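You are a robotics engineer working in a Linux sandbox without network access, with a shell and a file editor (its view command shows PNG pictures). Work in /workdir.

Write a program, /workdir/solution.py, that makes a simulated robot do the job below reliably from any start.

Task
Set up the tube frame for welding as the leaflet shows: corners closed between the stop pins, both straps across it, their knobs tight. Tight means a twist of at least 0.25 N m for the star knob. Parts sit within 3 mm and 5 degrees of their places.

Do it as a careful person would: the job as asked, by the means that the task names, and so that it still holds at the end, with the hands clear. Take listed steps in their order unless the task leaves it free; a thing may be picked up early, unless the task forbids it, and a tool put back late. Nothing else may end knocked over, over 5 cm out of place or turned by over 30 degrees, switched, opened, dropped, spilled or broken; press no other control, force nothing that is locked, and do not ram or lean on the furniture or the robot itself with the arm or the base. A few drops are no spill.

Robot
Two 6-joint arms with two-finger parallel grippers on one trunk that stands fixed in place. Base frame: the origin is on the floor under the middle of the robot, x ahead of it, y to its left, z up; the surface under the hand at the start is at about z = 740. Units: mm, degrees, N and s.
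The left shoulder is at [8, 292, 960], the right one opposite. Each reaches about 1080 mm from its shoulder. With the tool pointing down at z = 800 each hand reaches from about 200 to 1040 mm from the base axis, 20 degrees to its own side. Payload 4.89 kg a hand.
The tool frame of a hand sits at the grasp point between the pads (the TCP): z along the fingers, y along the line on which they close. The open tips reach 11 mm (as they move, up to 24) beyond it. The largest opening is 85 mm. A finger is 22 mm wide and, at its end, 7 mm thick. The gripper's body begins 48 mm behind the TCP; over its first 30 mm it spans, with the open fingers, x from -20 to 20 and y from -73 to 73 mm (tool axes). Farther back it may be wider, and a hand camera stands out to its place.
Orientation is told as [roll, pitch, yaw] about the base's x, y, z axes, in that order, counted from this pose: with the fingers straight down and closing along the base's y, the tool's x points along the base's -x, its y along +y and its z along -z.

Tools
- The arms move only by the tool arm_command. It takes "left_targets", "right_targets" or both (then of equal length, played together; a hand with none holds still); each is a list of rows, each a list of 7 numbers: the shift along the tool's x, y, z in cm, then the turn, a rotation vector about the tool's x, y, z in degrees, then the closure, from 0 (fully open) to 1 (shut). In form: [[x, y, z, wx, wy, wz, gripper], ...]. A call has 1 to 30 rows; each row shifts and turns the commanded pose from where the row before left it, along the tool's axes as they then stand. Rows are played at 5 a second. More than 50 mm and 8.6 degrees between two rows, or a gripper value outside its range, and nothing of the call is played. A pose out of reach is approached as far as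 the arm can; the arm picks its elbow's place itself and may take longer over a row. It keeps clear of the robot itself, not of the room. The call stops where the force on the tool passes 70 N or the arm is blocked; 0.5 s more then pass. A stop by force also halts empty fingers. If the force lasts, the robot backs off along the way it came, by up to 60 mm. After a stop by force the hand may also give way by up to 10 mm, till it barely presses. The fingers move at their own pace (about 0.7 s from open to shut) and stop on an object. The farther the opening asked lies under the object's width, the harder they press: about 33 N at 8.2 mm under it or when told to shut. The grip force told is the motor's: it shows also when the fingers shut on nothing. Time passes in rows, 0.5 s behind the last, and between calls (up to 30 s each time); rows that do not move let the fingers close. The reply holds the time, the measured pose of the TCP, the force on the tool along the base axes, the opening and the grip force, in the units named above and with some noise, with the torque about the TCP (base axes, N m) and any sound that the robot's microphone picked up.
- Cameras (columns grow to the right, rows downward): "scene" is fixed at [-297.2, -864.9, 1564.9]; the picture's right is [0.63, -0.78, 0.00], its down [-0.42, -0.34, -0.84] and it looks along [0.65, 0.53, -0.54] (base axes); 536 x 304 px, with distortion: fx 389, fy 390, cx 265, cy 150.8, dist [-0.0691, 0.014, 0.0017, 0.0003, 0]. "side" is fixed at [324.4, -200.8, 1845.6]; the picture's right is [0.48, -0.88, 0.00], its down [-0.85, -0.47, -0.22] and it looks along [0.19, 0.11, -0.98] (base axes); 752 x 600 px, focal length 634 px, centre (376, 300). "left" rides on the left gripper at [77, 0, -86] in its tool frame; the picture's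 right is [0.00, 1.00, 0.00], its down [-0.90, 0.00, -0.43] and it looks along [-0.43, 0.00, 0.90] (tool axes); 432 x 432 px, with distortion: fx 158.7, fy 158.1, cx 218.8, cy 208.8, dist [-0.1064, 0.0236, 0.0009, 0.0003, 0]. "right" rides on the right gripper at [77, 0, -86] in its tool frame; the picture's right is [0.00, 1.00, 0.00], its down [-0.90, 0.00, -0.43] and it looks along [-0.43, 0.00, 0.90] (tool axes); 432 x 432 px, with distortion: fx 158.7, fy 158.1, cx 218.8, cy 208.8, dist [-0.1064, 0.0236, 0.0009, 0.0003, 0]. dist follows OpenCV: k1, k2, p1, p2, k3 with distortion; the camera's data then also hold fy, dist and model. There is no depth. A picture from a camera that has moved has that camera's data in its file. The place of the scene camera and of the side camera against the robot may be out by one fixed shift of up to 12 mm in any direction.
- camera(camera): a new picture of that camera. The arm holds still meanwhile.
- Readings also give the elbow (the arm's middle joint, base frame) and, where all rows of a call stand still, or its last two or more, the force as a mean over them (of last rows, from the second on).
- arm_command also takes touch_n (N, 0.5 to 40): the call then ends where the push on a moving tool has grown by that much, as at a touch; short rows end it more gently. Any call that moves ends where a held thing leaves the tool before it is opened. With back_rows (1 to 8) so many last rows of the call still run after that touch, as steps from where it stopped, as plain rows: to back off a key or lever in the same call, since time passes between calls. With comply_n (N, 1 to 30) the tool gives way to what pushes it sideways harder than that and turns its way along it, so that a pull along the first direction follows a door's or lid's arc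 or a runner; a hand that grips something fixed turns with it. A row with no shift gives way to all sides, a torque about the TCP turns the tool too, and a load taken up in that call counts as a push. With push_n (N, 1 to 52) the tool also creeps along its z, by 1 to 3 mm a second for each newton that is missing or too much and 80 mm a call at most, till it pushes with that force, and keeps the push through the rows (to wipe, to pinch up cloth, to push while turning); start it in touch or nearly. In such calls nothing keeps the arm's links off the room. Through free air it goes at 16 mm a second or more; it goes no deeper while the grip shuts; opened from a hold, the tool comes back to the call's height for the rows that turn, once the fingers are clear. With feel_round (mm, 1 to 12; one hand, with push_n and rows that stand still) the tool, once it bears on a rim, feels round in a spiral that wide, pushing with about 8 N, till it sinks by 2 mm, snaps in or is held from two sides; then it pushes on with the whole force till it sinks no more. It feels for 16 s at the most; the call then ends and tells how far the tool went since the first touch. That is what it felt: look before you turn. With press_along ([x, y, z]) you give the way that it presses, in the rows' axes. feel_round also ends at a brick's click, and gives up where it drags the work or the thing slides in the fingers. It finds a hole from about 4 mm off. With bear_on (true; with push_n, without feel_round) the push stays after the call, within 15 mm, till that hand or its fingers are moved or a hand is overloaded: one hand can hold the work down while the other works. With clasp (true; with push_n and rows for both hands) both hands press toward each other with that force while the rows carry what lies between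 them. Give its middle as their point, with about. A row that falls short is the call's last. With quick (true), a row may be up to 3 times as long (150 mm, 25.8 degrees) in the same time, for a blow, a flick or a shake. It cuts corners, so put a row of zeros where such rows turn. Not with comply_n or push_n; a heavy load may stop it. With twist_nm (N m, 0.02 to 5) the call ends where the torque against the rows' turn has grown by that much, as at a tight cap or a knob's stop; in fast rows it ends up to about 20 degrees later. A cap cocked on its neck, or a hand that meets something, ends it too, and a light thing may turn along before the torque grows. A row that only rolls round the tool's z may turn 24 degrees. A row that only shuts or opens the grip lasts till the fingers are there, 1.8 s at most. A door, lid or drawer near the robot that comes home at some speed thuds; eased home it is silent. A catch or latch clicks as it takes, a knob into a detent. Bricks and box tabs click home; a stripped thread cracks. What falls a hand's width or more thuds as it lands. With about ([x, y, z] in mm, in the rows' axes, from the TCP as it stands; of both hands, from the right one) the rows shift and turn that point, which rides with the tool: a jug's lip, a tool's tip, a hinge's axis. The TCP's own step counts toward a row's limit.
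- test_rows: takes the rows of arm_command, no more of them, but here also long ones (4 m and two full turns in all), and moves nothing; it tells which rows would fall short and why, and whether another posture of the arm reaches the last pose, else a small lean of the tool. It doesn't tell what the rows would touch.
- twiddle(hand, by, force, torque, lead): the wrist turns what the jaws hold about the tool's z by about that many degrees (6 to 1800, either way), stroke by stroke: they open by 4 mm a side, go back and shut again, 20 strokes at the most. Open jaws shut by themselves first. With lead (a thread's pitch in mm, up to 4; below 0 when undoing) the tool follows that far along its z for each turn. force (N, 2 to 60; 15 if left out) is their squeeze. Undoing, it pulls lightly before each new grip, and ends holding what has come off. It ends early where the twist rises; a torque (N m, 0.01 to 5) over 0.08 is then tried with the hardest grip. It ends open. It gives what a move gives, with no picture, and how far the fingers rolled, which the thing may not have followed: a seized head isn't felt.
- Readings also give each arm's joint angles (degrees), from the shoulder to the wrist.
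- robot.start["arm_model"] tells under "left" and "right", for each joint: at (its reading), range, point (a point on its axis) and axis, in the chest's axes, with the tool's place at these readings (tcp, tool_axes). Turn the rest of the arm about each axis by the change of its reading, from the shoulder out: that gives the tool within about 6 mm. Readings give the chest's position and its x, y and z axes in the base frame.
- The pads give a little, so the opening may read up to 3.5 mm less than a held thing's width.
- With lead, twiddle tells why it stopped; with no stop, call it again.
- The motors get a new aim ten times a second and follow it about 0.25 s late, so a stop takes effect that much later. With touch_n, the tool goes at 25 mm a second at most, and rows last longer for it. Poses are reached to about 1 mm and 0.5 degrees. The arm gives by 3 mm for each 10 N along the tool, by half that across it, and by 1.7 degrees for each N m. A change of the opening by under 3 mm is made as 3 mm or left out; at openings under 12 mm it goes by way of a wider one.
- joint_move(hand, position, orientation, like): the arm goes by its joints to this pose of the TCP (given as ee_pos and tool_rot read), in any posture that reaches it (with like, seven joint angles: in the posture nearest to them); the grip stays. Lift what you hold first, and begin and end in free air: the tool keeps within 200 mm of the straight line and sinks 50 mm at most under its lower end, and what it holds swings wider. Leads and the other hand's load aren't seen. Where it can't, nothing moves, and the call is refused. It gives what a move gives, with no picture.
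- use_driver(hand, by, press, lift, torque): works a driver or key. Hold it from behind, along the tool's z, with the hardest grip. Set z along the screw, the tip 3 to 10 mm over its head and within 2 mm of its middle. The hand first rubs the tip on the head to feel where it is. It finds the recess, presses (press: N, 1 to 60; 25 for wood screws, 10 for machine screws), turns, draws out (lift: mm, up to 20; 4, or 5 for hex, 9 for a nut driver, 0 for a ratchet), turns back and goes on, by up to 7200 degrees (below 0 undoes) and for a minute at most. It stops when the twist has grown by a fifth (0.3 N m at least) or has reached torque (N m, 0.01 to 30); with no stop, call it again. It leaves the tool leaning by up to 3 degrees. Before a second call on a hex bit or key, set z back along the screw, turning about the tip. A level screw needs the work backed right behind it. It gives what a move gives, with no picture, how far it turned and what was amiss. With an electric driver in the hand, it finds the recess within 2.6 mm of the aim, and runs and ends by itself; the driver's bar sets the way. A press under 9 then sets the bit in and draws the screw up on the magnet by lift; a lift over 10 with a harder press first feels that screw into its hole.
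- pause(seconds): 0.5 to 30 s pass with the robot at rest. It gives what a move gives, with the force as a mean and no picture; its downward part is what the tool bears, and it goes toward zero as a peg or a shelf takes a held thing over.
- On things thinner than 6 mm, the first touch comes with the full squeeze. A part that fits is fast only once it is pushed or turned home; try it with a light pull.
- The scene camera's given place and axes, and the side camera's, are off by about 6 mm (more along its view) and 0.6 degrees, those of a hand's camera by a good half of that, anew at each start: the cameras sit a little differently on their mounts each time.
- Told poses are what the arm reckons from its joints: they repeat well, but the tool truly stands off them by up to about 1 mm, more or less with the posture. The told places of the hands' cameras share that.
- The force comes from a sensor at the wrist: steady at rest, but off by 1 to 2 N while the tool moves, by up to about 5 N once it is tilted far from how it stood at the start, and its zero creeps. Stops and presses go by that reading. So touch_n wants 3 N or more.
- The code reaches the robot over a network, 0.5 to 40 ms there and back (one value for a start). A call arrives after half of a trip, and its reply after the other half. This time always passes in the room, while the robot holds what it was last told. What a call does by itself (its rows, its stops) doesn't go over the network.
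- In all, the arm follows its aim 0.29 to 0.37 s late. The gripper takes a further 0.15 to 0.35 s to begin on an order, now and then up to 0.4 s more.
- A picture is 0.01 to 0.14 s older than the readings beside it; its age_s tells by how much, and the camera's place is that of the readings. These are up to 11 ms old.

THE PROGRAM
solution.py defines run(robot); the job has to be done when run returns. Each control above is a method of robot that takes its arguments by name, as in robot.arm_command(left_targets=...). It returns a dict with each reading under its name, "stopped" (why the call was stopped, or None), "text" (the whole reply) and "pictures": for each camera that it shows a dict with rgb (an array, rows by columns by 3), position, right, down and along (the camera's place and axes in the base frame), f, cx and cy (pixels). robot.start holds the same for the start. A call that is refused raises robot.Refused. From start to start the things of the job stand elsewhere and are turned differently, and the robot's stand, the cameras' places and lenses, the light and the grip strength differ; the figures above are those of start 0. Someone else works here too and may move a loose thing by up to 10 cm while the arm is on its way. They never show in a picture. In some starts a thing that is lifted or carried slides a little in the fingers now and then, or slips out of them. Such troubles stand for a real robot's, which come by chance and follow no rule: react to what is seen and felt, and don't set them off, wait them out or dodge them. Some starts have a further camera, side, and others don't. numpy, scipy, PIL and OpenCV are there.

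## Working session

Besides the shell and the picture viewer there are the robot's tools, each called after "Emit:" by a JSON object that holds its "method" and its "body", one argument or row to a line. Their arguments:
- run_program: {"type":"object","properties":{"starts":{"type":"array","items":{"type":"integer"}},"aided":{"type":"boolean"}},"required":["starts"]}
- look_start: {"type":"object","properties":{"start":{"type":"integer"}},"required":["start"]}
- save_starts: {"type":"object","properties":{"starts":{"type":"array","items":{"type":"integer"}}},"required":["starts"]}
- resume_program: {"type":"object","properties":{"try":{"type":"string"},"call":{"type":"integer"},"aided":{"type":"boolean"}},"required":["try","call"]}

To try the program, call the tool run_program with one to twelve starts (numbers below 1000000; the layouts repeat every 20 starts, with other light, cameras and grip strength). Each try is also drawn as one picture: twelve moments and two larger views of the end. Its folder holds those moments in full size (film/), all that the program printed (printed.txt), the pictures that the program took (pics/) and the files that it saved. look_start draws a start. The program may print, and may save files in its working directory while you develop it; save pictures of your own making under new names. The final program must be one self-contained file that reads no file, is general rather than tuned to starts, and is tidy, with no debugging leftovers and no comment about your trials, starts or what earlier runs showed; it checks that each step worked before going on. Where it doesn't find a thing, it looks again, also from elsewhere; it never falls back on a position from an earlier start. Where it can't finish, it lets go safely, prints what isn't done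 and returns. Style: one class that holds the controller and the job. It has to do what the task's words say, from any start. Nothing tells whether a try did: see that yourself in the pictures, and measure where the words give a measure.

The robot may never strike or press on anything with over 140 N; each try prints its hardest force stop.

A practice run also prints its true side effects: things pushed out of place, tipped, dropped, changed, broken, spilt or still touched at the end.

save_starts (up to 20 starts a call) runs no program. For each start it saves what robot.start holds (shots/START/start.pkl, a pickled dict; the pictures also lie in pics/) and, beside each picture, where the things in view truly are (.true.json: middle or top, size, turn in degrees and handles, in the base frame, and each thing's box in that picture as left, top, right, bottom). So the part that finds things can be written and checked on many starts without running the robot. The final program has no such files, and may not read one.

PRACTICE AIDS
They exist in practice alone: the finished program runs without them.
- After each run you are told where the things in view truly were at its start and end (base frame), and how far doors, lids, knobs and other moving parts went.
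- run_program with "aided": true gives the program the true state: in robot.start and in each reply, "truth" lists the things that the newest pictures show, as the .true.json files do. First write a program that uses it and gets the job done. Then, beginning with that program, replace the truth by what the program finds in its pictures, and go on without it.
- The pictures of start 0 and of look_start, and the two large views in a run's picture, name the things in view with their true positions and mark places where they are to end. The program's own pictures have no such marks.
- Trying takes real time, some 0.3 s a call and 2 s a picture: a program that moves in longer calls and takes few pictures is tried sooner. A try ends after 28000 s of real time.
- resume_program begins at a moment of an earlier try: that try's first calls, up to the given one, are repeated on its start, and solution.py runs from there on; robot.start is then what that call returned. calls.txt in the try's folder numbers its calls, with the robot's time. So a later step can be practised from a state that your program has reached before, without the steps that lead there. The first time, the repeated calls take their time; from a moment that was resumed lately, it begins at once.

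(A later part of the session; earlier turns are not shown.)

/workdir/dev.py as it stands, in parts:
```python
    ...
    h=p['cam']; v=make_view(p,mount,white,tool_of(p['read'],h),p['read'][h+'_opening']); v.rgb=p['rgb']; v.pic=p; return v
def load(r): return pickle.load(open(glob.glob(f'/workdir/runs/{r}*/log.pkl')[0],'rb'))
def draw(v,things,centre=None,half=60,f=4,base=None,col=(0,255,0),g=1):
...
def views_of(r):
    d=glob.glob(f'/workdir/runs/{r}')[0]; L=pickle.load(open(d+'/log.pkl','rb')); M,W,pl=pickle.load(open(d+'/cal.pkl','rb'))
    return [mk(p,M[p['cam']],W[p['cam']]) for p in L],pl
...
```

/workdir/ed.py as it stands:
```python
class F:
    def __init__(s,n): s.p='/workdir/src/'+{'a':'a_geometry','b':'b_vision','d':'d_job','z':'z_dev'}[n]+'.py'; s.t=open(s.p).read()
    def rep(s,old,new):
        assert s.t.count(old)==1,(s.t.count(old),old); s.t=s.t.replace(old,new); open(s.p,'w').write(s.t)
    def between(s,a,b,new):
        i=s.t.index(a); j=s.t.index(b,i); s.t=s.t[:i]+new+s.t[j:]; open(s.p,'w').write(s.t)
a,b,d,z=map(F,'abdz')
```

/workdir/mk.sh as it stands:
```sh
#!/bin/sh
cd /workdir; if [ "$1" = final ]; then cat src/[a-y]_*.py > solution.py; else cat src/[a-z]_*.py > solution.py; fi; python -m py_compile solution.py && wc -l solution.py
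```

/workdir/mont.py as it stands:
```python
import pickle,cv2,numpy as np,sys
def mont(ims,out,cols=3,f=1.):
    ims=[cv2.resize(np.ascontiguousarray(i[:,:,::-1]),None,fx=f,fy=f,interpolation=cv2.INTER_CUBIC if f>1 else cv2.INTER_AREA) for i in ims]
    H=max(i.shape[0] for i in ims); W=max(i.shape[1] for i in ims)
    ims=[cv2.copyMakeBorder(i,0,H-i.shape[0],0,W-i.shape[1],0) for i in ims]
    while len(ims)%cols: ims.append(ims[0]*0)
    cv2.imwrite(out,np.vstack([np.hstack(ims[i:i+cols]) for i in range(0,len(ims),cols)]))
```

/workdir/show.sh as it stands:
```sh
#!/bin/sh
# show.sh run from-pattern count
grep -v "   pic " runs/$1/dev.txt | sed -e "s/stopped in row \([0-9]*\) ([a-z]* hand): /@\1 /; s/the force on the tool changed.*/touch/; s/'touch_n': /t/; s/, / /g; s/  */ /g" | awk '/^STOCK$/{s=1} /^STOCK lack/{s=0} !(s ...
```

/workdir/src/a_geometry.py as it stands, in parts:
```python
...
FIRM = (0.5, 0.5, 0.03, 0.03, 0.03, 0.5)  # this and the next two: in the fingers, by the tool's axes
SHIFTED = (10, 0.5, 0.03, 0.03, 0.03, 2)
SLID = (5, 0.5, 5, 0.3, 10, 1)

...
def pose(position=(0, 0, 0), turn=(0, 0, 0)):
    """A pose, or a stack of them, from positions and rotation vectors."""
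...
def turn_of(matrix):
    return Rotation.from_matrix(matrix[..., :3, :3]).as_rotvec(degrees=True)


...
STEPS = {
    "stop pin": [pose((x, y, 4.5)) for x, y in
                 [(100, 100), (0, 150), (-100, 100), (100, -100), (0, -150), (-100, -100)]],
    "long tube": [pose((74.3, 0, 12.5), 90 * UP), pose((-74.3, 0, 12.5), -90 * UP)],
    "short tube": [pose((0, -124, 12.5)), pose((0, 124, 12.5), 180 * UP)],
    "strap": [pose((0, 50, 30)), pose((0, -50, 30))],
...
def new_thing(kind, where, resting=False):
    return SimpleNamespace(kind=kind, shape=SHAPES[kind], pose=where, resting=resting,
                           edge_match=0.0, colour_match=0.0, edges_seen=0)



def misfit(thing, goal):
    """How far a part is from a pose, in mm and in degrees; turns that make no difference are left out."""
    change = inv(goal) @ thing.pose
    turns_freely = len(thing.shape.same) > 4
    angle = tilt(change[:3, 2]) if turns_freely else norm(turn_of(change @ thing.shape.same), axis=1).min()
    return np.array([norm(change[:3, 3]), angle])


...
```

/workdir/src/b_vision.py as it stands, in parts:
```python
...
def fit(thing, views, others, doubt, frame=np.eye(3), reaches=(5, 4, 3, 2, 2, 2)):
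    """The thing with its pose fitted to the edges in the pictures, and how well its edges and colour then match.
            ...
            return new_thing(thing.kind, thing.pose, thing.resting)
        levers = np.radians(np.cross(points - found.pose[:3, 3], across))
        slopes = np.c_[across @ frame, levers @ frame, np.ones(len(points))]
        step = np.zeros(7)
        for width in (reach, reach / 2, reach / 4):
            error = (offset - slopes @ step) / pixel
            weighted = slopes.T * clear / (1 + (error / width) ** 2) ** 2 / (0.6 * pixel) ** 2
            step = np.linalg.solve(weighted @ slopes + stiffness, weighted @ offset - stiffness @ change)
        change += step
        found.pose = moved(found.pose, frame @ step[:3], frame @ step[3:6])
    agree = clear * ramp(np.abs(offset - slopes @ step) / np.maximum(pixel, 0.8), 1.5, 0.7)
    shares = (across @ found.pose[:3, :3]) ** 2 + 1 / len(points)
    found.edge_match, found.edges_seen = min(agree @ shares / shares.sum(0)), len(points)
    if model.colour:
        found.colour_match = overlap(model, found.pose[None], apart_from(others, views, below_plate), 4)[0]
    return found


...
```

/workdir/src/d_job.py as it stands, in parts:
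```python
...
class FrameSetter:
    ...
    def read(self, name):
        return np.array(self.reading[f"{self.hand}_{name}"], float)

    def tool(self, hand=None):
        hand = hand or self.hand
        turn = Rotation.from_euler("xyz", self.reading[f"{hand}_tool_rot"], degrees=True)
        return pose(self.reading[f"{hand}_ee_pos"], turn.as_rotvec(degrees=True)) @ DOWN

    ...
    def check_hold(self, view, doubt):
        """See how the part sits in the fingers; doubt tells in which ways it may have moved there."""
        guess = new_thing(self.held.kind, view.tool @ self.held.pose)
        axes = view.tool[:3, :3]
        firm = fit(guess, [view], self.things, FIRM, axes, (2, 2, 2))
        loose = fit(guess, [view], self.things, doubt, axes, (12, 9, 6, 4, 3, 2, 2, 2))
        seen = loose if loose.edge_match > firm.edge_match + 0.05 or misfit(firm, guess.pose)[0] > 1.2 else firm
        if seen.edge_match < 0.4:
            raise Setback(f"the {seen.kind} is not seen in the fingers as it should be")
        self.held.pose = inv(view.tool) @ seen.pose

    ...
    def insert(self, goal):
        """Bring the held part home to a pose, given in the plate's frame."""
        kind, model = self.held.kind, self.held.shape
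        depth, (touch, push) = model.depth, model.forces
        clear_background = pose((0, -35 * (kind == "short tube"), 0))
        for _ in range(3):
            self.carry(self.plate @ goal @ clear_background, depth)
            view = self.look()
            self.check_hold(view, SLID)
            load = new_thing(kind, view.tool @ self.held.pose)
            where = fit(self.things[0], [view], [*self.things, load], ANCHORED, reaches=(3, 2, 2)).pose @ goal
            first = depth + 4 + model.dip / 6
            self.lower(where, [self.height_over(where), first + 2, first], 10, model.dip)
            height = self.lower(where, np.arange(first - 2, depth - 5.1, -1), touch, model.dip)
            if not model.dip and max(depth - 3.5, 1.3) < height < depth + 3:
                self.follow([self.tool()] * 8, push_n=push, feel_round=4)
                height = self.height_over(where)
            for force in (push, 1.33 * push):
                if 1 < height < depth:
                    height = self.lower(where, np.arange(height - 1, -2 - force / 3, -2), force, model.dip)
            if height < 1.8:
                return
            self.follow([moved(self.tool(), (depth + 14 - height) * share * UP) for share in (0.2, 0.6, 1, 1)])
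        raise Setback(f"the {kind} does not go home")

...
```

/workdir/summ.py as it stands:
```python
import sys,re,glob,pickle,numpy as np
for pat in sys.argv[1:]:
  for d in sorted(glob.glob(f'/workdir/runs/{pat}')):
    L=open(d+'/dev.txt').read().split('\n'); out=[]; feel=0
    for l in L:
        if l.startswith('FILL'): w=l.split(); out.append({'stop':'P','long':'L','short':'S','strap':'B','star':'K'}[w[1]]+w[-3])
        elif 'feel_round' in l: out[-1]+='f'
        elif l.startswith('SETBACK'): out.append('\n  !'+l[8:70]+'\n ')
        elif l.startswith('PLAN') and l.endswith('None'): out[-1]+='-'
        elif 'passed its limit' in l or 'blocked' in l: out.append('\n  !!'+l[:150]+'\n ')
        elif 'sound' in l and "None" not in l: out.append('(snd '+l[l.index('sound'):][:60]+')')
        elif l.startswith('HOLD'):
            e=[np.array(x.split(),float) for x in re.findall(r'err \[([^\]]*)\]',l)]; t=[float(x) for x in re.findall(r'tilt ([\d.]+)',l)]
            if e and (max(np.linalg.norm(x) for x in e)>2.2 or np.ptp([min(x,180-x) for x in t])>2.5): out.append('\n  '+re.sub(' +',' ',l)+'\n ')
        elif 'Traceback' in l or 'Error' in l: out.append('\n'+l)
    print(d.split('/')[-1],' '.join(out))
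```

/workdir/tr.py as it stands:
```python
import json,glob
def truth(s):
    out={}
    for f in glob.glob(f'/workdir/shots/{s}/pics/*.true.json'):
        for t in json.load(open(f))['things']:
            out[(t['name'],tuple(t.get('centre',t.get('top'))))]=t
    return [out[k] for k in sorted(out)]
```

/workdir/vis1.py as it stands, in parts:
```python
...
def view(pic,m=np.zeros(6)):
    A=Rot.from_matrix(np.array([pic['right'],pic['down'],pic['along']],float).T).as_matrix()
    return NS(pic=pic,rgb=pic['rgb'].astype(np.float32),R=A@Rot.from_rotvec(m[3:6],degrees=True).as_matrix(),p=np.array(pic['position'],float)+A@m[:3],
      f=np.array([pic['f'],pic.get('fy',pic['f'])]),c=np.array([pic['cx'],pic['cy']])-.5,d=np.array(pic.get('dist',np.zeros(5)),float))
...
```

```bash
cd /workdir && cat > t13.py <<'E'
from dev import *
from multiprocessing import Pool
# slides as (dx, dz, pitch) in the tool frame, about the pads
SL=[(0,0,0),(0,2,0),(0,4,0),(0,7,0),(3,0,0),(-3,1,0),(0,0,5),(0,2,-5),(0,0,10),(0,0,-10)]
def cases(r):
    V,pl=views_of(r); out=[]
    for i,v in enumerate(V):
        p=v.pic
        if p['held'] and V[i-1].pic['held'] and not V[i-2].pic['held']: out.append((v,p['held'],[new_thing(*x) for x in p['things']]))
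    seen=Counter(); keep=[]
    for c in out:
        seen[c[1][0]]+=1
        if seen[c[1][0]]<=2: keep.append(c)
    return keep
exec(open('hold.py').read())
def one(r):
    res=[]
    for v,(kind,H),T in cases(r):
        for s in SL:
            S=pose((0,0,12))@pose((s[0],0,s[1]),(0,s[2],0))@pose((0,0,-12))
            g=new_thing(kind,v.tool@inv(S)@H)
            seen,which=hold(g,v,T)
            E=inv(v.tool)@seen.pose
            res.append((kind,s,which,*(E-H)[[0,2],3],turn_of(E@inv(H))[1],seen.edge_match))
    return res
if __name__=='__main__':
    R=[d.split('/')[-1] for p in sys.argv[1:] for d in sorted(glob.glob('runs/'+p))]
    res=sum(Pool(2).map(one,R),[])
    for k in STEPS:
        print(k)
        for s in SL:
            X=np.array([r[2:] for r in res if r[0]==k and r[1]==s])
            if len(X): print('  ',str(s).ljust(12),len(X),'loose',int(X[:,0].sum()),'rms',np.sqrt((X[:,1:4]**2).mean(0)).round(1),'max',np.abs(X[:,1:4]).max(0).round(1),'e',X[:,4].min().round(2))
E
cat > hold.py <<'E'
def hold(guess,view,T):
    axes=view.tool[:3,:3]
    firm = fit(guess, [view], T, FIRM, axes, (2, 2, 2))
    loose = fit(guess, [view], T, (2,0.5,5,0.3,6,1), axes, (12, 9, 6, 4, 3, 2, 2, 2))
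    w=loose.edge_match > firm.edge_match + 0.2 or misfit(firm, guess.pose)[0] > 1.2
    return (loose if w else firm),w
E
export OMP_NUM_THREADS=1 OPENBLAS_NUM_THREADS=1; python t13.py '009_*' '010_*' '011_*'
```

```text
stop pin
   (0, 0, 0)    10 loose 0 rms [0.3 0.  0. ] max [0.6 0.  0. ] e 0.79
   (0, 2, 0)    10 loose 3 rms [0.7 1.7 0.7] max [1.  2.  1.6] e 0.77
   (0, 4, 0)    10 loose 10 rms [0.3 0.4 1.4] max [0.7 0.9 1.6] e 0.78
   (0, 7, 0)    10 loose 10 rms [0.3 0.5 1.4] max [0.7 0.9 1.7] e 0.78
   (3, 0, 0)    10 loose 10 rms [0.5 0.4 1.3] max [1.1 0.8 1.6] e 0.8
   (-3, 1, 0)   10 loose 8 rms [1.2 0.7 1.3] max [2.7 1.2 1.7] e 0.54
   (0, 0, 5)    10 loose 0 rms [1.1 0.1 5. ] max [1.5 0.1 5. ] e 0.68
   (0, 2, -5)   10 loose 6 rms [1.  1.3 3.3] max [1.7 2.1 5. ] e 0.65
   (0, 0, 10)   10 loose 3 rms [2.  0.2 8.4] max [ 2.7  0.3 10. ] e 0.64
   (0, 0, -10)  10 loose 3 rms [2.  0.3 8.4] max [ 2.8  0.6 10. ] e 0.63
long tube
   (0, 0, 0)    10 loose 1 rms [1.  2.5 0.3] max [3.1 8.  1. ] e 0.72
   (0, 2, 0)    10 loose 3 rms [1.  3.2 0.7] max [3.1 7.7 1.9] e 0.78
   (0, 4, 0)    10 loose 9 rms [1.7 4.1 1. ] max [3.6 7.6 1.8] e 0.77
   (0, 7, 0)    10 loose 10 rms [1.6 3.9 0.8] max [3.4 7.1 1.8] e 0.81
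   (3, 0, 0)    10 loose 9 rms [1.7 4.  1.1] max [3.3 7.7 2.2] e 0.62
   (-3, 1, 0)   10 loose 7 rms [2.5 4.5 1.1] max [3.9 8.  2.2] e 0.75
   (0, 0, 5)    10 loose 10 rms [1.8 4.8 0.9] max [4.  8.9 1.9] e 0.81
   (0, 2, -5)   10 loose 9 rms [1.7 4.6 2.1] max [3.7 7.8 5. ] e 0.26
   (0, 0, 10)   10 loose 3 rms [1.  2.6 8.5] max [ 2.4  6.7 10. ] e 0.31
   (0, 0, -10)  10 loose 6 rms [2.6 4.1 6.8] max [ 7.7  7.3 10. ] e 0.23
short tube
   (0, 0, 0)    8 loose 0 rms [0.3 0.  0. ] max [0.6 0.  0. ] e 0.9
   (0, 2, 0)    8 loose 6 rms [0.5 1.2 0.7] max [1.  2.  1.1] e 0.88
   (0, 4, 0)    8 loose 8 rms [0.5 0.7 0.8] max [0.9 1.2 1.1] e 0.88
   (0, 7, 0)    8 loose 8 rms [1.  1.  1.2] max [2.4 2.3 2.8] e 0.69
   (3, 0, 0)    8 loose 7 rms [0.8 0.7 0.7] max [2.1 1.3 1.1] e 0.88
   (-3, 1, 0)   8 loose 7 rms [1.1 1.  1.1] max [2.8 1.7 1.9] e 0.49
   (0, 0, 5)    8 loose 8 rms [0.5 1.5 1.8] max [1.  2.7 3.6] e 0.85
   (0, 2, -5)   8 loose 8 rms [0.7 1.  0.8] max [1.4 2.1 1.4] e 0.67
   (0, 0, 10)   8 loose 8 rms [0.5 1.5 1.9] max [1.  2.5 3.4] e 0.85
   (0, 0, -10)  8 loose 8 rms [0.4 0.6 0.7] max [0.9 0.9 1. ] e 0.88
strap
   (0, 0, 0)    8 loose 0 rms [0.3 0.  0. ] max [0.4 0.  0. ] e 0.87
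   (0, 2, 0)    8 loose 0 rms [0.4 2.  0. ] max [0.5 2.  0. ] e 0.79
   (0, 4, 0)    8 loose 8 rms [0.4 0.9 1.1] max [0.5 1.6 2.5] e 0.97
   (0, 7, 0)    8 loose 8 rms [0.5 1.  1.2] max [1.2 1.6 2.6] e 0.9
   (3, 0, 0)    8 loose 8 rms [0.6 0.7 0.6] max [1.2 1.1 1.1] e 0.94
   (-3, 1, 0)   8 loose 8 rms [0.7 1.2 1.1] max [1.2 1.7 2.6] e 0.98
   (0, 0, 5)    8 loose 0 rms [0.6 0.  5. ] max [0.8 0.1 5. ] e 0.89
   (0, 2, -5)   8 loose 3 rms [0.7 1.7 4. ] max [1.  2.1 5. ] e 0.78
   (0, 0, 10)   8 loose 6 rms [0.7 0.5 5.1] max [ 1.3  1.1 10. ] e 0.77
   (0, 0, -10)  8 loose 8 rms [0.8 0.8 0.4] max [1.2 1.1 0.8] e 0.9
star knob
   (0, 0, 0)    4 loose 0 rms [0.2 0.  0. ] max [0.3 0.  0. ] e 0.88
   (0, 2, 0)    4 loose 4 rms [0.5 0.2 1.9] max [0.6 0.3 2.3] e 0.89
   (0, 4, 0)    4 loose 4 rms [0.5 0.2 1.9] max [0.6 0.3 2.3] e 0.89
   (0, 7, 0)    4 loose 4 rms [0.4 0.2 1.8] max [0.6 0.3 2.1] e 0.91
   (3, 0, 0)    4 loose 4 rms [0.7 0.4 2.2] max [0.8 0.5 2.5] e 0.91
   (-3, 1, 0)   4 loose 3 rms [1.  0.6 1.5] max [1.8 1.  1.9] e 0.78
   (0, 0, 5)    4 loose 0 rms [0.7 0.  5. ] max [0.8 0.  5. ] e 0.91
   (0, 2, -5)   4 loose 1 rms [1.1 1.7 4.4] max [1.4 2.  5. ] e 0.8
   (0, 0, 10)   4 loose 0 rms [ 0.9  0.1 10. ] max [ 1.   0.1 10. ] e 0.8
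   (0, 0, -10)  4 loose 2 rms [0.8 0.2 7.2] max [ 1.2  0.3 10. ] e 0.71
```

```bash
cd /workdir && python - <<'E'
from ed import *
b.rep("        change += step\n","        change[:6] += step[:6]\n")
E
export OMP_NUM_THREADS=1 OPENBLAS_NUM_THREADS=1; python t13.py '009_*' '010_*' '011_*' | sed -n '12,22p'; sed -i 's/(2,0.5,5,0.3,6,1)/(0.8 if guess.kind=="long tube" else 3,0.5,4,0.3,7,1)/; s/+ 0.2 or/+ 0.15 or/' hold.py;  python t13.py '009_*' '010_*' '011_*' | grep -E "^[a-z]|0, 0, 0|0, 4, 0|0, 0, 10|3, 0, 0"
```

```text
long tube
   (0, 0, 0)    10 loose 0 rms [0.3 0.  0. ] max [0.5 0.  0. ] e 0.69
   (0, 2, 0)    10 loose 2 rms [0.2 1.9 0.2] max [0.4 2.  0.6] e 0.71
   (0, 4, 0)    10 loose 7 rms [0.8 2.8 0.9] max [2.4 4.  2.7] e 0.43
   (0, 7, 0)    10 loose 7 rms [0.2 4.5 0.6] max [0.5 7.  1.1] e 0.31
   (3, 0, 0)    10 loose 8 rms [1.4 1.5 0.8] max [3.  2.1 2.5] e 0.5
   (-3, 1, 0)   10 loose 7 rms [2.4 2.5 1.4] max [3.7 4.1 2.7] e 0.75
   (0, 0, 5)    10 loose 10 rms [0.9 1.7 0.7] max [1.9 4.9 1.7] e 0.71
   (0, 2, -5)   10 loose 9 rms [0.5 1.4 1.9] max [1.2 3.3 5. ] e 0.62
   (0, 0, 10)   10 loose 2 rms [0.8 1.3 9. ] max [ 2.  3. 10.] e 0.3
   (0, 0, -10)  10 loose 9 rms [0.8 1.9 4. ] max [ 1.5  3.1 10. ] e 0.33
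stop pin
   (0, 0, 0)    10 loose 0 rms [0.3 0.  0. ] max [0.6 0.  0. ] e 0.79
   (0, 4, 0)    10 loose 10 rms [0.3 0.5 1.4] max [0.7 0.9 1.7] e 0.78
   (3, 0, 0)    10 loose 10 rms [0.5 0.3 1.4] max [1.  0.7 1.6] e 0.8
   (0, 0, 10)   10 loose 5 rms [1.7 0.7 7.3] max [ 2.5  2.  10. ] e 0.64
long tube
   (0, 0, 0)    10 loose 0 rms [0.3 0.  0. ] max [0.5 0.  0. ] e 0.69
   (0, 4, 0)    10 loose 7 rms [0.1 2.8 0.5] max [0.2 4.  0.8] e 0.43
   (3, 0, 0)    10 loose 10 rms [2.6 2.2 1.3] max [3.  3.2 2.2] e 0.75
   (0, 0, 10)   10 loose 3 rms [0.6 1.1 8.5] max [ 1.3  2.6 10. ] e 0.3
short tube
   (0, 0, 0)    8 loose 0 rms [0.3 0.  0. ] max [0.6 0.  0. ] e 0.9
   (0, 4, 0)    8 loose 8 rms [0.4 0.7 0.3] max [0.7 1.  0.6] e 0.9
   (3, 0, 0)    8 loose 7 rms [0.8 0.4 0.3] max [2.1 0.8 0.6] e 0.91
   (0, 0, 10)   8 loose 8 rms [0.5 1.4 1.8] max [1.  2.6 3.6] e 0.85
strap
   (0, 0, 0)    8 loose 0 rms [0.2 0.  0. ] max [0.4 0.  0. ] e 0.89
   (0, 4, 0)    8 loose 8 rms [0.4 1.1 1. ] max [0.5 1.8 2.3] e 0.97
   (3, 0, 0)    8 loose 8 rms [0.7 0.8 0.9] max [1.3 1.5 1.4] e 0.96
   (0, 0, 10)   8 loose 7 rms [0.8 0.7 3.7] max [ 1.3  1.4 10. ] e 0.85
star knob
   (0, 0, 0)    4 loose 0 rms [0.2 0.  0. ] max [0.3 0.  0. ] e 0.88
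   (0, 4, 0)    4 loose 4 rms [0.5 0.2 1.9] max [0.6 0.3 2.3] e 0.89
   (3, 0, 0)    4 loose 4 rms [0.6 0.3 2.1] max [0.7 0.4 2.4] e 0.89
   (0, 0, 10)   4 loose 0 rms [ 0.9  0.1 10. ] max [ 1.   0.1 10. ] e 0.8
```

```bash
cd /workdir && python - <<'E'
from ed import *
a.rep("SLID = (5, 0.5, 5, 0.3, 10, 1)","SLID = (2.5, 0.5, 4, 0.3, 7, 1)")
d.rep("firm.edge_match + 0.05","firm.edge_match + 0.15")
d.rep("if seen.edge_match < 0.4:","if seen.edge_match < 0.45:")
d.rep("if height < 1.8:","if height < max(1.8, depth / 5):")
E
./mk.sh
```

```text
1456 solution.py
```

Emit:
{"method": "run_program", "body": {
  "starts": [0,5,9,12],
  "aided": true
}}

```text
start 0: the program ran to its end; ended at 877 s after 309 calls; force stops 0; side effects: none; picture: runs/012_start0/film.png
truly, at the start (base frame, mm): stop pin middle [525.0, -382.0, 766.0], turned -90.0 degrees; stop pin middle [525.0, -440.0, 766.0], turned -90.0 degrees; stop pin middle [525.0, -498.0, 766.0], turned -90.0 degrees; stop pin middle [585.0, -382.0, 766.0], turned -90.0 degrees; stop pin middle [585.0, -440.0, 766.0], turned -90.0 degrees; stop pin middle [585.0, -498.0, 766.0], turned -90.0 degrees; long mitered tube middle [684.0, 94.0, 752.0], turned 0.0 degrees; short mitered tube middle [660.0, 196.0, 752.0], turned 176.0 degrees; long mitered tube middle [702.0, 139.0, 752.0], turned 0.0 degrees; short mitered tube middle [674.0, 272.0, 752.0], turned 168.0 degrees; clamp strap middle [669.0, -450.0, 745.0], turned -96.0 degrees; clamp strap middle [726.0, -490.0, 745.0], turned -92.0 degrees; star knob middle [746.0, -346.0, 751.0], turned -96.0 degrees; star knob middle [816.0, -487.0, 751.0], turned -93.0 degrees
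truly, at the end (base frame, mm): stop pin middle [665.0, 10.0, 776.0], turned -60.0 degrees; stop pin middle [765.0, -240.0, 776.0], turned -70.0 degrees; stop pin middle [565.0, -240.0, 776.0], turned -64.0 degrees; stop pin middle [765.0, -40.0, 776.0], turned -70.0 degrees; stop pin middle [565.0, -40.0, 776.0], turned -50.0 degrees; stop pin middle [665.0, -290.0, 776.0], turned -65.0 degrees; long mitered tube middle [740.0, -140.0, 784.0], turned 90.0 degrees; short mitered tube middle [665.0, -264.0, 784.0], turned 0.0 degrees; long mitered tube middle [590.0, -140.0, 784.0], turned -90.0 degrees; short mitered tube middle [665.0, -16.0, 784.0], turned 180.0 degrees; clamp strap middle [665.0, -90.0, 802.0], turned 180.0 degrees; clamp strap middle [665.0, -190.0, 802.0], turned 0.0 degrees; star knob middle [665.0, -90.0, 818.0], turned 146.0 degrees; star knob middle [665.0, -190.0, 818.0], turned -94.0 degrees
The frame is set up and both knobs are tight.

start 5: the program ran to its end; ended at 527 s after 291 calls; force stops 0; side effects: none; picture: runs/012_start5/film.png
truly, at the start (base frame, mm): stop pin middle [475.0, -382.0, 766.0], turned -90.0 degrees; stop pin middle [475.0, -440.0, 766.0], turned -90.0 degrees; stop pin middle [475.0, -498.0, 766.0], turned -90.0 degrees; stop pin middle [535.0, -382.0, 766.0], turned -90.0 degrees; stop pin middle [535.0, -440.0, 766.0], turned -90.0 degrees; stop pin middle [535.0, -498.0, 766.0], turned -90.0 degrees; long mitered tube middle [622.0, 101.0, 752.0], turned -1.0 degrees; short mitered tube middle [530.0, 245.0, 752.0], turned 175.0 degrees; long mitered tube middle [555.0, 161.0, 752.0], turned -4.0 degrees; short mitered tube middle [588.0, 356.0, 752.0], turned -145.0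 degrees; clamp strap middle [618.0, -381.0, 745.0], turned -92.0 degrees; clamp strap middle [673.0, -418.0, 745.0], turned -96.0 degrees; star knob middle [756.0, -340.0, 751.0], turned -93.0 degrees; star knob middle [735.0, -443.0, 751.0], turned 118.0 degrees; leaflet middle [904.0, -144.0, 873.0], turned -87.0 degrees
truly, at the end (base frame, mm): stop pin middle [615.0, 10.0, 776.0], turned -44.0 degrees; stop pin middle [715.0, -240.0, 776.0], turned -67.0 degrees; stop pin middle [515.0, -240.0, 776.0], turned -65.0 degrees; stop pin middle [715.0, -40.0, 776.0], turned -61.0 degrees; stop pin middle [515.0, -40.0, 776.0], turned -38.0 degrees; stop pin middle [615.0, -290.0, 776.0], turned -70.0 degrees; long mitered tube middle [690.0, -140.0, 784.0], turned 90.0 degrees; short mitered tube middle [615.0, -265.0, 784.0], turned 0.0 degrees; long mitered tube middle [541.0, -141.0, 784.0], turned -90.0 degrees; short mitered tube middle [616.0, -16.0, 784.0], turned -180.0 degrees; clamp strap middle [618.0, -381.0, 745.0], turned -92.0 degrees; clamp strap middle [615.0, -90.0, 802.0], turned 180.0 degrees; star knob middle [756.0, -340.0, 751.0], turned -93.0 degrees; star knob middle [735.0, -443.0, 751.0], turned 118.0 degrees
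Giving up: a strap could not be placed.
Not done: the strap at (0, -50) on the plate.
Not done: the star knob at (0, 50) on the plate.
Not done: the star knob at (0, -50) on the plate.

start 9: the program ran to its end; ended at 1053 s after 415 calls; force stops 0; side effects: none; picture: runs/012_start9/film.png
truly, at the start (base frame, mm): stop pin middle [525.0, -232.0, 766.0], turned -90.0 degrees; stop pin middle [525.0, -290.0, 766.0], turned -90.0 degrees; stop pin middle [525.0, -348.0, 766.0], turned -90.0 degrees; stop pin middle [585.0, -232.0, 766.0], turned -90.0 degrees; stop pin middle [585.0, -290.0, 766.0], turned -90.0 degrees; stop pin middle [585.0, -348.0, 766.0], turned -90.0 degrees; long mitered tube middle [591.0, 222.0, 752.0], turned -9.0 degrees; short mitered tube middle [675.0, 395.0, 752.0], turned -179.0 degrees; long mitered tube middle [597.0, 317.0, 752.0], turned 1.0 degrees; short mitered tube middle [577.0, 460.0, 752.0], turned -3.0 degrees; clamp strap middle [656.0, -321.0, 745.0], turned -79.0 degrees; clamp strap middle [728.0, -244.0, 745.0], turned -92.0 degrees; star knob middle [804.0, -244.0, 751.0], turned -75.0 degrees; star knob middle [910.0, -238.0, 751.0], turned -36.0 degrees
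truly, at the end (base frame, mm): stop pin middle [665.0, 160.0, 776.0], turned -68.0 degrees; stop pin middle [765.0, -90.0, 776.0], turned -77.0 degrees; stop pin middle [565.0, -90.0, 776.0], turned -76.0 degrees; stop pin middle [765.0, 110.0, 776.0], turned -87.0 degrees; stop pin middle [565.0, 110.0, 776.0], turned -56.0 degrees; stop pin middle [665.0, -140.0, 776.0], turned -71.0 degrees; long mitered tube middle [740.0, 14.0, 784.0], turned 90.0 degrees; short mitered tube middle [665.0, 135.0, 784.0], turned -178.0 degrees; long mitered tube middle [589.0, 9.0, 784.0], turned -90.0 degrees; short mitered tube middle [666.0, -115.0, 784.0], turned 0.0 degrees; clamp strap middle [665.0, -40.0, 802.0], turned -1.0 degrees; clamp strap middle [665.0, 60.0, 802.0], turned -180.0 degrees; star knob middle [665.0, 60.0, 818.0], turned -31.0 degrees; star knob middle [665.0, -40.0, 818.0], turned -82.0 degrees
Placing a stop pin: the stop pin is not seen in the fingers as it should be.
Placing a short tube: the short tube slipped out of the fingers.
Placing a short tube: the short tube slipped out of the fingers.
Placing a short tube: the short tube slipped out of the fingers.
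Placing a strap: the strap slipped out of the fingers.
The frame is set up and both knobs are tight.

start 12: the program ran to its end; ended at 893 s after 412 calls; force stops 0; side effects: none; picture: runs/012_start12/film.png
truly, at the start (base frame, mm): stop pin middle [525.0, -332.0, 766.0], turned -90.0 degrees; stop pin middle [525.0, -390.0, 766.0], turned -90.0 degrees; stop pin middle [525.0, -448.0, 766.0], turned -90.0 degrees; stop pin middle [585.0, -332.0, 766.0], turned -90.0 degrees; stop pin middle [585.0, -390.0, 766.0], turned -90.0 degrees; stop pin middle [585.0, -448.0, 766.0], turned -90.0 degrees; long mitered tube middle [647.0, 124.0, 752.0], turned 3.0 degrees; short mitered tube middle [590.0, 268.0, 752.0], turned -178.0 degrees; long mitered tube middle [674.0, 192.0, 752.0], turned 8.0 degrees; short mitered tube middle [566.0, 364.0, 752.0], turned -5.0 degrees; clamp strap middle [662.0, -347.0, 745.0], turned -78.0 degrees; clamp strap middle [735.0, -381.0, 745.0], turned -85.0 degrees; star knob middle [805.0, -316.0, 751.0], turned -124.0 degrees; star knob middle [823.0, -439.0, 751.0], turned 25.0 degrees
truly, at the end (base frame, mm): stop pin middle [665.0, 60.0, 776.0], turned -52.0 degrees; stop pin middle [765.0, -190.0, 776.0], turned -77.0 degrees; stop pin middle [565.0, -190.0, 776.0], turned -51.0 degrees; stop pin middle [765.0, 10.0, 776.0], turned -68.0 degrees; stop pin middle [565.0, 10.0, 776.0], turned -42.0 degrees; stop pin middle [665.0, -240.0, 776.0], turned -71.0 degrees; long mitered tube middle [740.0, -88.0, 784.0], turned 90.0 degrees; short mitered tube middle [665.0, -214.0, 784.0], turned 0.0 degrees; long mitered tube middle [590.0, -87.0, 784.0], turned -90.0 degrees; short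 mitered tube middle [665.0, 35.0, 784.0], turned 180.0 degrees; clamp strap middle [665.0, -40.0, 802.0], turned 0.0 degrees; clamp strap middle [665.0, -140.0, 802.0], turned 0.0 degrees; star knob middle [856.0, -305.0, 751.0], turned -131.0 degrees; star knob middle [665.0, -40.0, 818.0], turned 31.0 degrees
Placing a stop pin: the stop pin is not seen in the fingers as it should be.
Placing a stop pin: the stop pin is not seen in the fingers as it should be.
Placing a strap: the strap slipped out of the fingers.
Placing a star knob: the star knob is not where it was seen.
Giving up: a star knob could not be placed.
Not done: the star knob at (0, -50) on the plate.
```

```bash
cd /workdir; python summ.py '012_*'
```

```text
012_start0 P52f P67 P83 P99f P114f P129f L150 L165 S180 S197 B220f B235f K256 K279
012_start12 P52f P67f P82f P97 
  !the stop pin is not seen in the fingers as it should be
  P112 
  !the stop pin is not seen in the fingers as it should be
  P127f P142f P157 L179 L194 S210 
  HOLD short tube guess err [ 0.17 -0.24 0.43] yaw 0.0 tilt 0 tilt 0.1 => chosen err [-0.74 0.36 -2.23] tilt 2.4
  S228 B251 
  !the strap slipped out of the fingers
  S268 B289f B304f K325 
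  !the star knob is not where it was seen
  K334 K357----- K363----- K369----- K375----- K381----- K387----- K393----- K399----- K405-----
012_start5 P52 P68f P83f P98 P114f P129 L151 L166 S181 S198 B220f B236-- B242-- B248-- B254-- B260-- B266-- B272-- B278-- B284--
012_start9 P52f P67 
  !the stop pin is not seen in the fingers as it should be
  P82 P98 P114f P129f P144f L165 L180 S196 S212 
  !the short tube slipped out of the fingers
  S228 
  HOLD short tube guess err [-2.43 0.2 -0.29] yaw 173.0 tilt 0 tilt 0.3 => chosen err [-2.13 -0.21 -0.29] tilt 0.3
  
  !the short tube slipped out of the fingers
  S244 
  !the short tube slipped out of the fingers
  S260 B282 
  !the strap slipped out of the fingers
  B299f B314f S335 K357 K380
```

```bash
cd /workdir && ./show.sh 012_start9 "FILL stop.*call 67" 16 | tail -9;  ./show.sh 012_start12 "FILL stop.*call 97" 16 | tail -9; ./show.sh 012_start9 "FILL short.*call 212" 150 | grep -E "FILL|PLAN|left the|SEARCH|op 2[0-9]|op [0-9]\." | cut -c1-170 | head -42;  ./show.sh 012_start12 "FILL strap.*call 251" 22 | grep -E "FILL|PLAN|left the|SEARCH|op 2[0-9]|op [0-9]\."
```

```text
 fit stop pin [ 524.09 -231.21 766.7 ] yaw 15.1 tilt 0.1 e0.44 c0.53 n53 | err [-0.91 -0.21 0.7 ] yaw -89.0 tilt 0
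 fit stop pin [ 524.09 -231.21 766.7 ] yaw 15.1 tilt 0.1 e0.44 c0.53 n53 | err [-0.91 -0.21 0.7 ] yaw -89.0 tilt 0
HOLD stop pin guess err [-0.86 -0.39 0.7 ] yaw -89.0 tilt 0 tilt 0.1 => chosen err [-0.86 -0.39 0.7 ] tilt 0.1
SETBACK the stop pin is not seen in the fingers as it should be
RECOVER after call 74
 c 75 t150 r [523.9 -231.5 793.6] [0.1 -0.4 15.1] F [0.1 -0.1 1.0] T [0.02 0.03 0.01] op 34.8 
 c 76 t151 r [524.2 -231.6 833.0] [0.3 0.1 15.1] F [0.5 0.1 -0.5] T [-0.01 0.1 -0.01] op 34.8 
 c 77 t153 r [549.9 -131.5 912.7] [0.0 -0.2 0.1] F [0.1 0.0 0.0] T [0.01 0.03 0.01] op 85.2 
 c 79 t155 r [653.7 -232.1 912.4] [0.0 -0.2 0.1] F [0.3 -0.1 -0.2] T [0.02 0.07 0.0] op 85.2 
 fit stop pin [ 523.4 -390.09 766.36] yaw 11.1 tilt 0.3 e0.44 c0.49 n52 | err [-1.6 -0.09 0.36] yaw -90.0 tilt 0
 fit stop pin [ 523.42 -390.09 766.36] yaw 11.1 tilt 0.3 e0.44 c0.49 n52 | err [-1.58 -0.09 0.36] yaw -90.0 tilt 0
HOLD stop pin guess err [-1.56 -0.21 0.36] yaw -90.0 tilt 0 tilt 0.3 => chosen err [-1.56 -0.21 0.36] tilt 0.3
SETBACK the stop pin is not seen in the fingers as it should be
RECOVER after call 104
 c 105 t200 r [523.2 -390.4 793.6] [0.3 0.0 11.1] F [0.3 -0.4 0.3] T [0.06 0.08 0.03] op 34.8 
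 c 106 t202 r [523.0 -390.0 833.2] [0.3 0.0 11.1] F [0.0 -0.9 0.3] T [0.12 0.02 -0.02] op 34.8 
 c 107 t204 r [550.3 -290.0 911.2] [-0.1 -0.2 0.2] F [-0.1 -0.6 0.4] T [0.09 -0.02 0.02] op 85.2 
 c 109 t206 r [652.8 -390.6 911.8] [-0.2 0.2 -0.2] F [0.3 -0.7 -0.1] T [0.09 0.07 0.03] op 85.2 
FILL short tube [ 0. 124.] after call 212 cpu 77
PLAN 0.1s ('left' 8.8 array([-29. 0. 14.94]) [(0.0 1.0) (0.0 0.0)] [36 36])
 c 218 t392 l [703.5 395.2 767.7] [-0.1 0.0 0.4] F [0.4 -1.3 2.1] T [0.1 0.41 0.1] op 24.8 
 c 220 t394 l [701.0 321.4 796.8] [0.0 0.0 0.4] F [0.9 0.4 -1.0] T [-0.06 0.13 0.0] op 0.0 @7 the held thing left the tool; the comman 
 SEARCH short tube [674.82 363.27 752.71] yaw -6.1 tilt 180.0 R e0.91 c0.81 n115 | err [-0.18 0.27 0.71] yaw 174.0 tilt 0
FILL short tube [ 0. 124.] after call 228 cpu 79
PLAN 0.0s ('left' 8.5 array([-29. 0. 14.94]) [(0.0 -6.0) (0.0 0.0)] [36 36])
 c 234 t413 l [701.2 358.5 767.9] [0.3 0.2 -7.2] F [0.3 -0.1 -0.7] T [0.09 -0.08 0.03] op 25.2 
 c 236 t415 l [698.7 292.0 801.7] [0.3 0.2 -4.4] F [0.7 -0.7 -1.1] T [0.11 0.09 -0.01] op 0.0 @7 the held thing left the tool; the comman 
 SEARCH short tube [673.78 331.49 752.71] yaw -11.1 tilt 180.0 R e0.84 c0.82 n115 | err [-0.22 0.49 0.71] yaw 169.0 tilt 0
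FILL short tube [ 0. 124.] after call 244 cpu 81
PLAN 0.1s ('left' 8.2 array([-29. 0. 14.94]) [(0.0 -11.0) (0.0 0.0)] [36 36])
 c 250 t434 l [701.7 326.0 766.9] [0.3 -0.2 -10.6] F [1.1 0.7 -1.5] T [-0.12 0.04 0.02] op 24.8 
 c 252 t437 l [694.3 187.7 843.0] [0.2 -0.3 -1.2] F [0.1 -0.5 -0.8] T [0.06 0.02 -0.01] op 0.0 @11 the held thing left the tool; the comma 
 SEARCH short tube [669.29 225.75 752.72] yaw -9.2 tilt 180.0 R e0.78 c0.78 n116 | err [ 0.29 -0.25 0.72] yaw 171.0 tilt 0
FILL short tube [ 0. 124.] after call 260 cpu 86
PLAN 0.0s ('left' 7.2 array([-29. 0. 14.94]) [(0.0 -9.0) (0.0 0.0)] [36 36])
 c 266 t460 l [697.3 221.3 767.9] [0.2 -0.2 -8.8] F [-0.5 -0.3 -1.2] T [0.03 -0.12 0.02] op 24.8 
 c 268 t463 l [694.7 169.2 840.8] [0.1 0.0 0.0] F [0.7 -0.2 -4.0] T [0.01 0.04 0.0] op 24.8 
 c 270 t466 l {t10} [693.1 130.0 830.2] [15.0 -0.2 0.1] F [1.2 -0.4 -2.6] T [0.04 0.11 0.08] op 24.8 
 c 271 t469 l {t8} [693.7 133.6 820.5] [0.0 0.0 0.2] F [0.2 0.4 -3.2] T [0.08 0.15 0.01] op 24.8 
 c 272 t472 l {t12} [694.6 134.4 799.7] [0.0 -0.2 0.2] F [-2.2 2.1 7.6] T [-0.15 0.42 -0.07] op 24.8 
 c 273 t473 l [694.6 134.4 799.6] [0.0 -0.2 0.1] F [-1.1 1.5 1.0] T [-0.13 -0.29 -0.02] op 24.8 
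FILL strap [ 0. 50.] after call 282 cpu 88
PLAN 0.0s ('right' 11.6 array([ 0. 0. 20.47]) [(0.0 88.0) (0.0 0.0)] [37 37])
 c 289 t498 r [727.4 -244.2 765.7] [0.0 -0.1 88.0] F [0.5 -0.4 0.9] T [0.06 0.05 0.01] op 26.0 
 c 291 t502 r [698.4 -99.7 851.8] [0.0 0.0 45.9] F [0.1 -1.5 0.3] T [0.22 0.04 -0.01] op 0.0 @15 the held thing left the tool; the comm 
 SEARCH strap [ 642.25 -200.7 745.22] yaw -10.7 tilt 180.0 R e0.95 c0.95 n142 | err [ 0.25 -0.7 0.22] yaw 169.0 tilt 180
FILL strap [ 0. 50.] after call 299 cpu 90
PLAN 0.0s ('right' 9.2 array([ 0. 0. 20.47]) [(0.0 -11.0) (0.0 0.0)] [37 37])
 c 305 t522 r [642.5 -200.0 765.2] [0.0 -0.1 -10.7] F [1.4 -0.7 1.1] T [0.1 0.3 0.02] op 26.0 
 c 307 t528 r [666.0 59.9 859.8] [0.1 0.0 -0.2] F [0.6 -0.4 -2.9] T [0.07 0.09 -0.01] op 26.0 
 c 309 t529 r {t10} [664.9 59.9 847.2] [0.0 0.1 0.3] F [0.1 0.2 -2.1] T [-0.02 0.04 -0.01] op 26.0 
 c 310 t531 r {t10} [665.4 60.3 841.8] [0.0 0.0 0.3] F [-0.8 -1.3 4.5] T [0.06 0.1 0.02] op 26.0 
 c 311 t537 r {'push_n': 30 'feel_round': 4} [665.1 60.3 822.3] [0.2 -0.5 0.3] F [1.5 -0.4 0.1] T [-0.02 0.26 0.01] op 26.0 @8 it sank and bears again or is held fro {'th
FILL strap [ 0. -50.] after call 314 cpu 90
PLAN 0.0s ('right' 9.4 array([ 0. 0. 20.47]) [(0.0 -79.0) (0.0 0.0)] [37 37])
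 c 320 t549 r [656.0 -320.9 765.4] [0.1 0.4 -78.8] F [0.3 0.2 1.0] T [-0.1 0.05 -0.02] op 26.0 
 c 322 t555 r [665.5 -39.0 859.1] [0.1 0.8 0.3] F [0.4 -0.3 -2.7] T [0.05 0.07 0.0] op 26.0 
FILL strap [ 0. 50.] after call 251 cpu 74
PLAN 0.0s ('right' 11.7 array([ 0. 0. 20.47]) [(0.0 -78.0) (0.0 0.0)] [37 37])
 c 258 t455 r [661.0 -346.9 765.1] [0.0 0.2 -78.5] F [0.7 -0.7 -0.4] T [0.02 0.08 0.01] op 25.9 
 c 260 t458 r [662.0 -226.7 845.5] [-0.1 0.0 -47.4] F [0.2 -0.8 0.2] T [0.12 0.02 -0.01] op 0.0 @14 the held thing left the tool; the comm 
 SEARCH strap [ 707.66 -323.49 752.87] yaw -159.6 tilt 5.6 e0.94 c0.94 n172 | err [-0.34 -0.49 -1.13] yaw 20.0 tilt 174
```

```bash
cd /workdir && cat > frame.py <<'E'
from dev import *
for r in sys.argv[1:]:
    L=load(r); pl=pickle.load(open(glob.glob(f'runs/{r}')[0]+'/cal.pkl','rb'))[2]; c=np.round((pl[:2,3]-15)/5)*5+15; last=None; print(r)
    for p in L:
        t=sorted((x['name'][0],*(np.array(x['centre'][:2])-c).astype(int).tolist(),int((x['yaw']+45)%90-45)) for x in p['truth'] or [] if 'tube' in x['name'] and abs(x['centre'][2]-784)<4)
        if t and t!=last:
            b=sorted((k[0],*(inv(pl)@m)[:2,3].round(1).tolist()) for k,m,_ in p['things'] if 'tube' in k and m[2,3]>780)
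            print(p['call'],*[str(x).replace(' ','').replace("'",'') for x in t],' believed',*[str(x).replace(' ','').replace("'",'') for x in b]); last=t
E
python frame.py 012_start9 012_start12 012_start0 012_start5; ./show.sh 012_start9 "FILL short.*call 196" 24 | tail -12;  ./show.sh 012_start12 "FILL short.*call 210" 26 | tail -13
```

```text
012_start9
180 (l,75,1,0)  believed
196 (l,-74,-1,0) (l,75,1,0)  believed (l,74.5,0.8)
212 (l,-74,0,0) (l,75,1,0) (s,0,-124,0)  believed (l,-73.0,-0.2) (l,74.5,0.8)
276 (l,-75,0,0) (l,75,0,0) (s,0,-124,0) (s,1,124,0)  believed (l,-73.0,-0.2) (l,74.0,2.1) (s,-0.0,-124.2)
295 (l,-76,-1,0) (l,75,4,0) (s,-2,-122,3) (s,0,125,2)  believed (l,-73.0,-0.2) (l,74.3,2.1) (s,0.0,-123.8) (s,0.8,123.8)
342 (l,-76,-1,0) (l,75,4,0) (s,-2,-123,3) (s,0,125,2)  believed (l,-76.4,-0.2) (l,74.9,2.1) (s,0.7,125.5)
344 (l,-76,-1,0) (l,75,4,0) (s,0,125,2)  believed (l,-76.4,-0.2) (l,74.9,2.1) (s,0.7,125.5)
351 (l,-76,-1,0) (l,75,4,0) (s,0,125,2) (s,1,-125,0)  believed (l,-76.4,-0.2) (l,74.9,2.1) (s,0.7,125.5)
012_start12
194 (l,74,0,0)  believed
210 (l,-74,0,0) (l,74,0,0)  believed (l,73.6,-1.2)
228 (l,-74,0,0) (l,74,1,0) (s,0,-124,0)  believed (l,-74.4,-0.3) (l,73.6,-1.2)
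245 (l,-75,0,0) (l,75,0,0) (s,0,-124,0) (s,0,124,0)  believed (l,-74.4,-0.3) (l,73.6,-1.2) (s,-0.7,-124.8)
264 (l,-75,3,0) (l,75,2,0) (s,0,-121,0) (s,0,125,0)  believed (l,-74.0,-0.2) (l,73.6,-1.2) (s,-0.7,-124.1) (s,0.4,124.9)
277 (l,-75,3,0) (l,75,2,0) (s,0,125,0)  believed (l,-75.6,-0.3) (l,73.6,-1.2) (s,0.4,124.9)
283 (l,-75,3,0) (l,75,2,0) (s,0,-124,0) (s,0,125,0)  believed (l,-75.6,-0.3) (l,73.6,-1.2) (s,0.4,124.9)
012_start0
165 (l,75,0,0)  believed
180 (l,-74,0,0) (l,75,0,0)  believed (l,74.9,0.1)
197 (l,-74,1,0) (l,75,0,0) (s,0,-124,0)  believed (l,-73.4,-0.1) (l,74.9,0.1)
213 (l,-75,0,0) (l,75,0,0) (s,0,-124,0) (s,0,124,0)  believed (l,-73.4,-0.1) (l,74.9,0.1) (s,-0.3,-124.0)
012_start5
166 (l,75,-1,0)  believed
181 (l,-74,-1,0) (l,75,-1,0)  believed (l,74.8,-1.6)
198 (l,-74,-1,0) (l,75,0,0) (s,0,-125,0)  believed (l,-74.2,-0.8) (l,74.8,-1.6)
214 (l,-74,-1,0) (l,75,0,0) (s,0,-125,0) (s,1,124,0)  believed (l,-74.2,-0.8) (l,74.8,-1.6) (s,-0.1,-124.7)
 fit short tube [ 664.64 -148.86 825.76] yaw -0.0 tilt 0.2 e0.85 c0.85 n30 | err [-0.36 0.14 -0.24] yaw 0.0 tilt 0
 fit short tube [ 664.53 -148.85 825.59] yaw 0.0 tilt 0.2 e0.85 c0.85 n30 | err [-0.47 0.15 -0.41] yaw 0.0 tilt 0
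HOLD short tube guess err [-0. 0.02 -0.24] yaw 0.0 tilt 0 tilt 0.2 => chosen err [-0.36 0.14 -0.24] tilt 0.2
 fit plate [664.85 10.04 771.75] yaw -0.0 tilt 0.0 e0.98 c0.00 n169
 c 207 t373 l {t10} [694.5 -110.1 830.0] [-15.2 0.2 0.0] F [0.6 0.1 -3.2] T [-0.04 -0.01 -0.01] op 24.8 
 c 208 t376 l {t8} [694.3 -114.6 819.3] [-0.2 -0.1 -0.1] F [0.8 -0.5 -3.9] T [0.08 0.04 0.02] op 24.8 
 c 209 t379 l {t12} [694.5 -114.5 799.5] [0.0 0.1 -0.1] F [1.8 -1.4 5.0] T [0.09 0.26 0.0] op 24.8 
 c 210 t381 l [694.5 -114.4 799.6] [0.1 0.1 -0.1] F [1.9 -0.1 -0.8] T [0.0 0.27 0.01] op 36.4 
 c 211 t382 l [693.7 -113.8 872.4] [0.1 0.1 -0.1] F [1.1 0.0 -1.1] T [0.0 0.13 -0.02] op 36.4 
 fit short tube [ 664.89 -114.22 784.71] yaw -0.1 tilt 0.0 R e0.96 c0.86 n21 | err [-0.11 -0.22 0.71] yaw 0.0 tilt 0
FILL short tube [ 0. 124.] after call 212 cpu 77
PLAN 0.1s ('left' 8.8 array([-29. 0. 14.94]) [(0.0 1.0) (0.0 0.0)] [36 36])
 fit short tube [ 665.69 -247.92 825.43] yaw 0.4 tilt 0.1 e0.68 c0.78 n29 | err [-0.31 0.08 0.43] yaw 0.0 tilt 0
 fit short tube [ 665.26 -247.64 822.77] yaw 0.1 tilt 2.4 e0.89 c0.86 n29 | err [-0.74 0.36 -2.23] yaw 0.0 tilt 0
HOLD short tube guess err [ 0.17 -0.24 0.43] yaw 0.0 tilt 0 tilt 0.1 => chosen err [-0.74 0.36 -2.23] tilt 2.4
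 fit plate [663.99 -90.42 771.19] yaw 0.1 tilt 0.0 e1.00 c0.00 n170
 c 222 t387 r {t10} [695.9 -210.0 830.7] [-14.8 3.1 -0.5] F [0.4 -0.3 -1.9] T [0.07 -0.02 -0.01] op 24.8 
 c 223 t390 r {t8} [695.6 -214.5 820.0] [-0.1 2.5 0.2] F [0.5 0.1 -2.4] T [-0.03 0.0 0.01] op 24.8 
 c 224 t393 r {t12} [696.1 -214.3 799.1] [-0.2 2.3 0.2] F [-2.5 -1.5 7.9] T [0.06 -0.05 -0.01] op 24.8 
 c 225 t394 r [696.3 -214.3 799.1] [-0.1 2.4 0.2] F [0.6 -0.8 1.4] T [0.0 -0.2 -0.01] op 24.8 
 c 226 t396 r [696.1 -214.3 799.1] [-0.1 2.5 0.2] F [0.7 -0.5 0.0] T [0.04 0.1 0.0] op 36.4 
 c 227 t397 r [696.2 -214.6 875.2] [-0.1 2.5 0.2] F [0.1 -0.7 0.0] T [0.06 0.01 -0.01] op 36.4 
 fit short tube [ 664.47 -214.59 784.37] yaw 0.1 tilt 0.0 R e0.90 c0.87 n21 | err [-0.53 -0.59 0.37] yaw 0.0 tilt 0
FILL short tube [ 0. 124.] after call 228 cpu 72
PLAN 0.1s ('left' 14.0 array([29. 0. 14.94]) [(0.0 -5.0) (0.0 -180.0)] [36 36])
```

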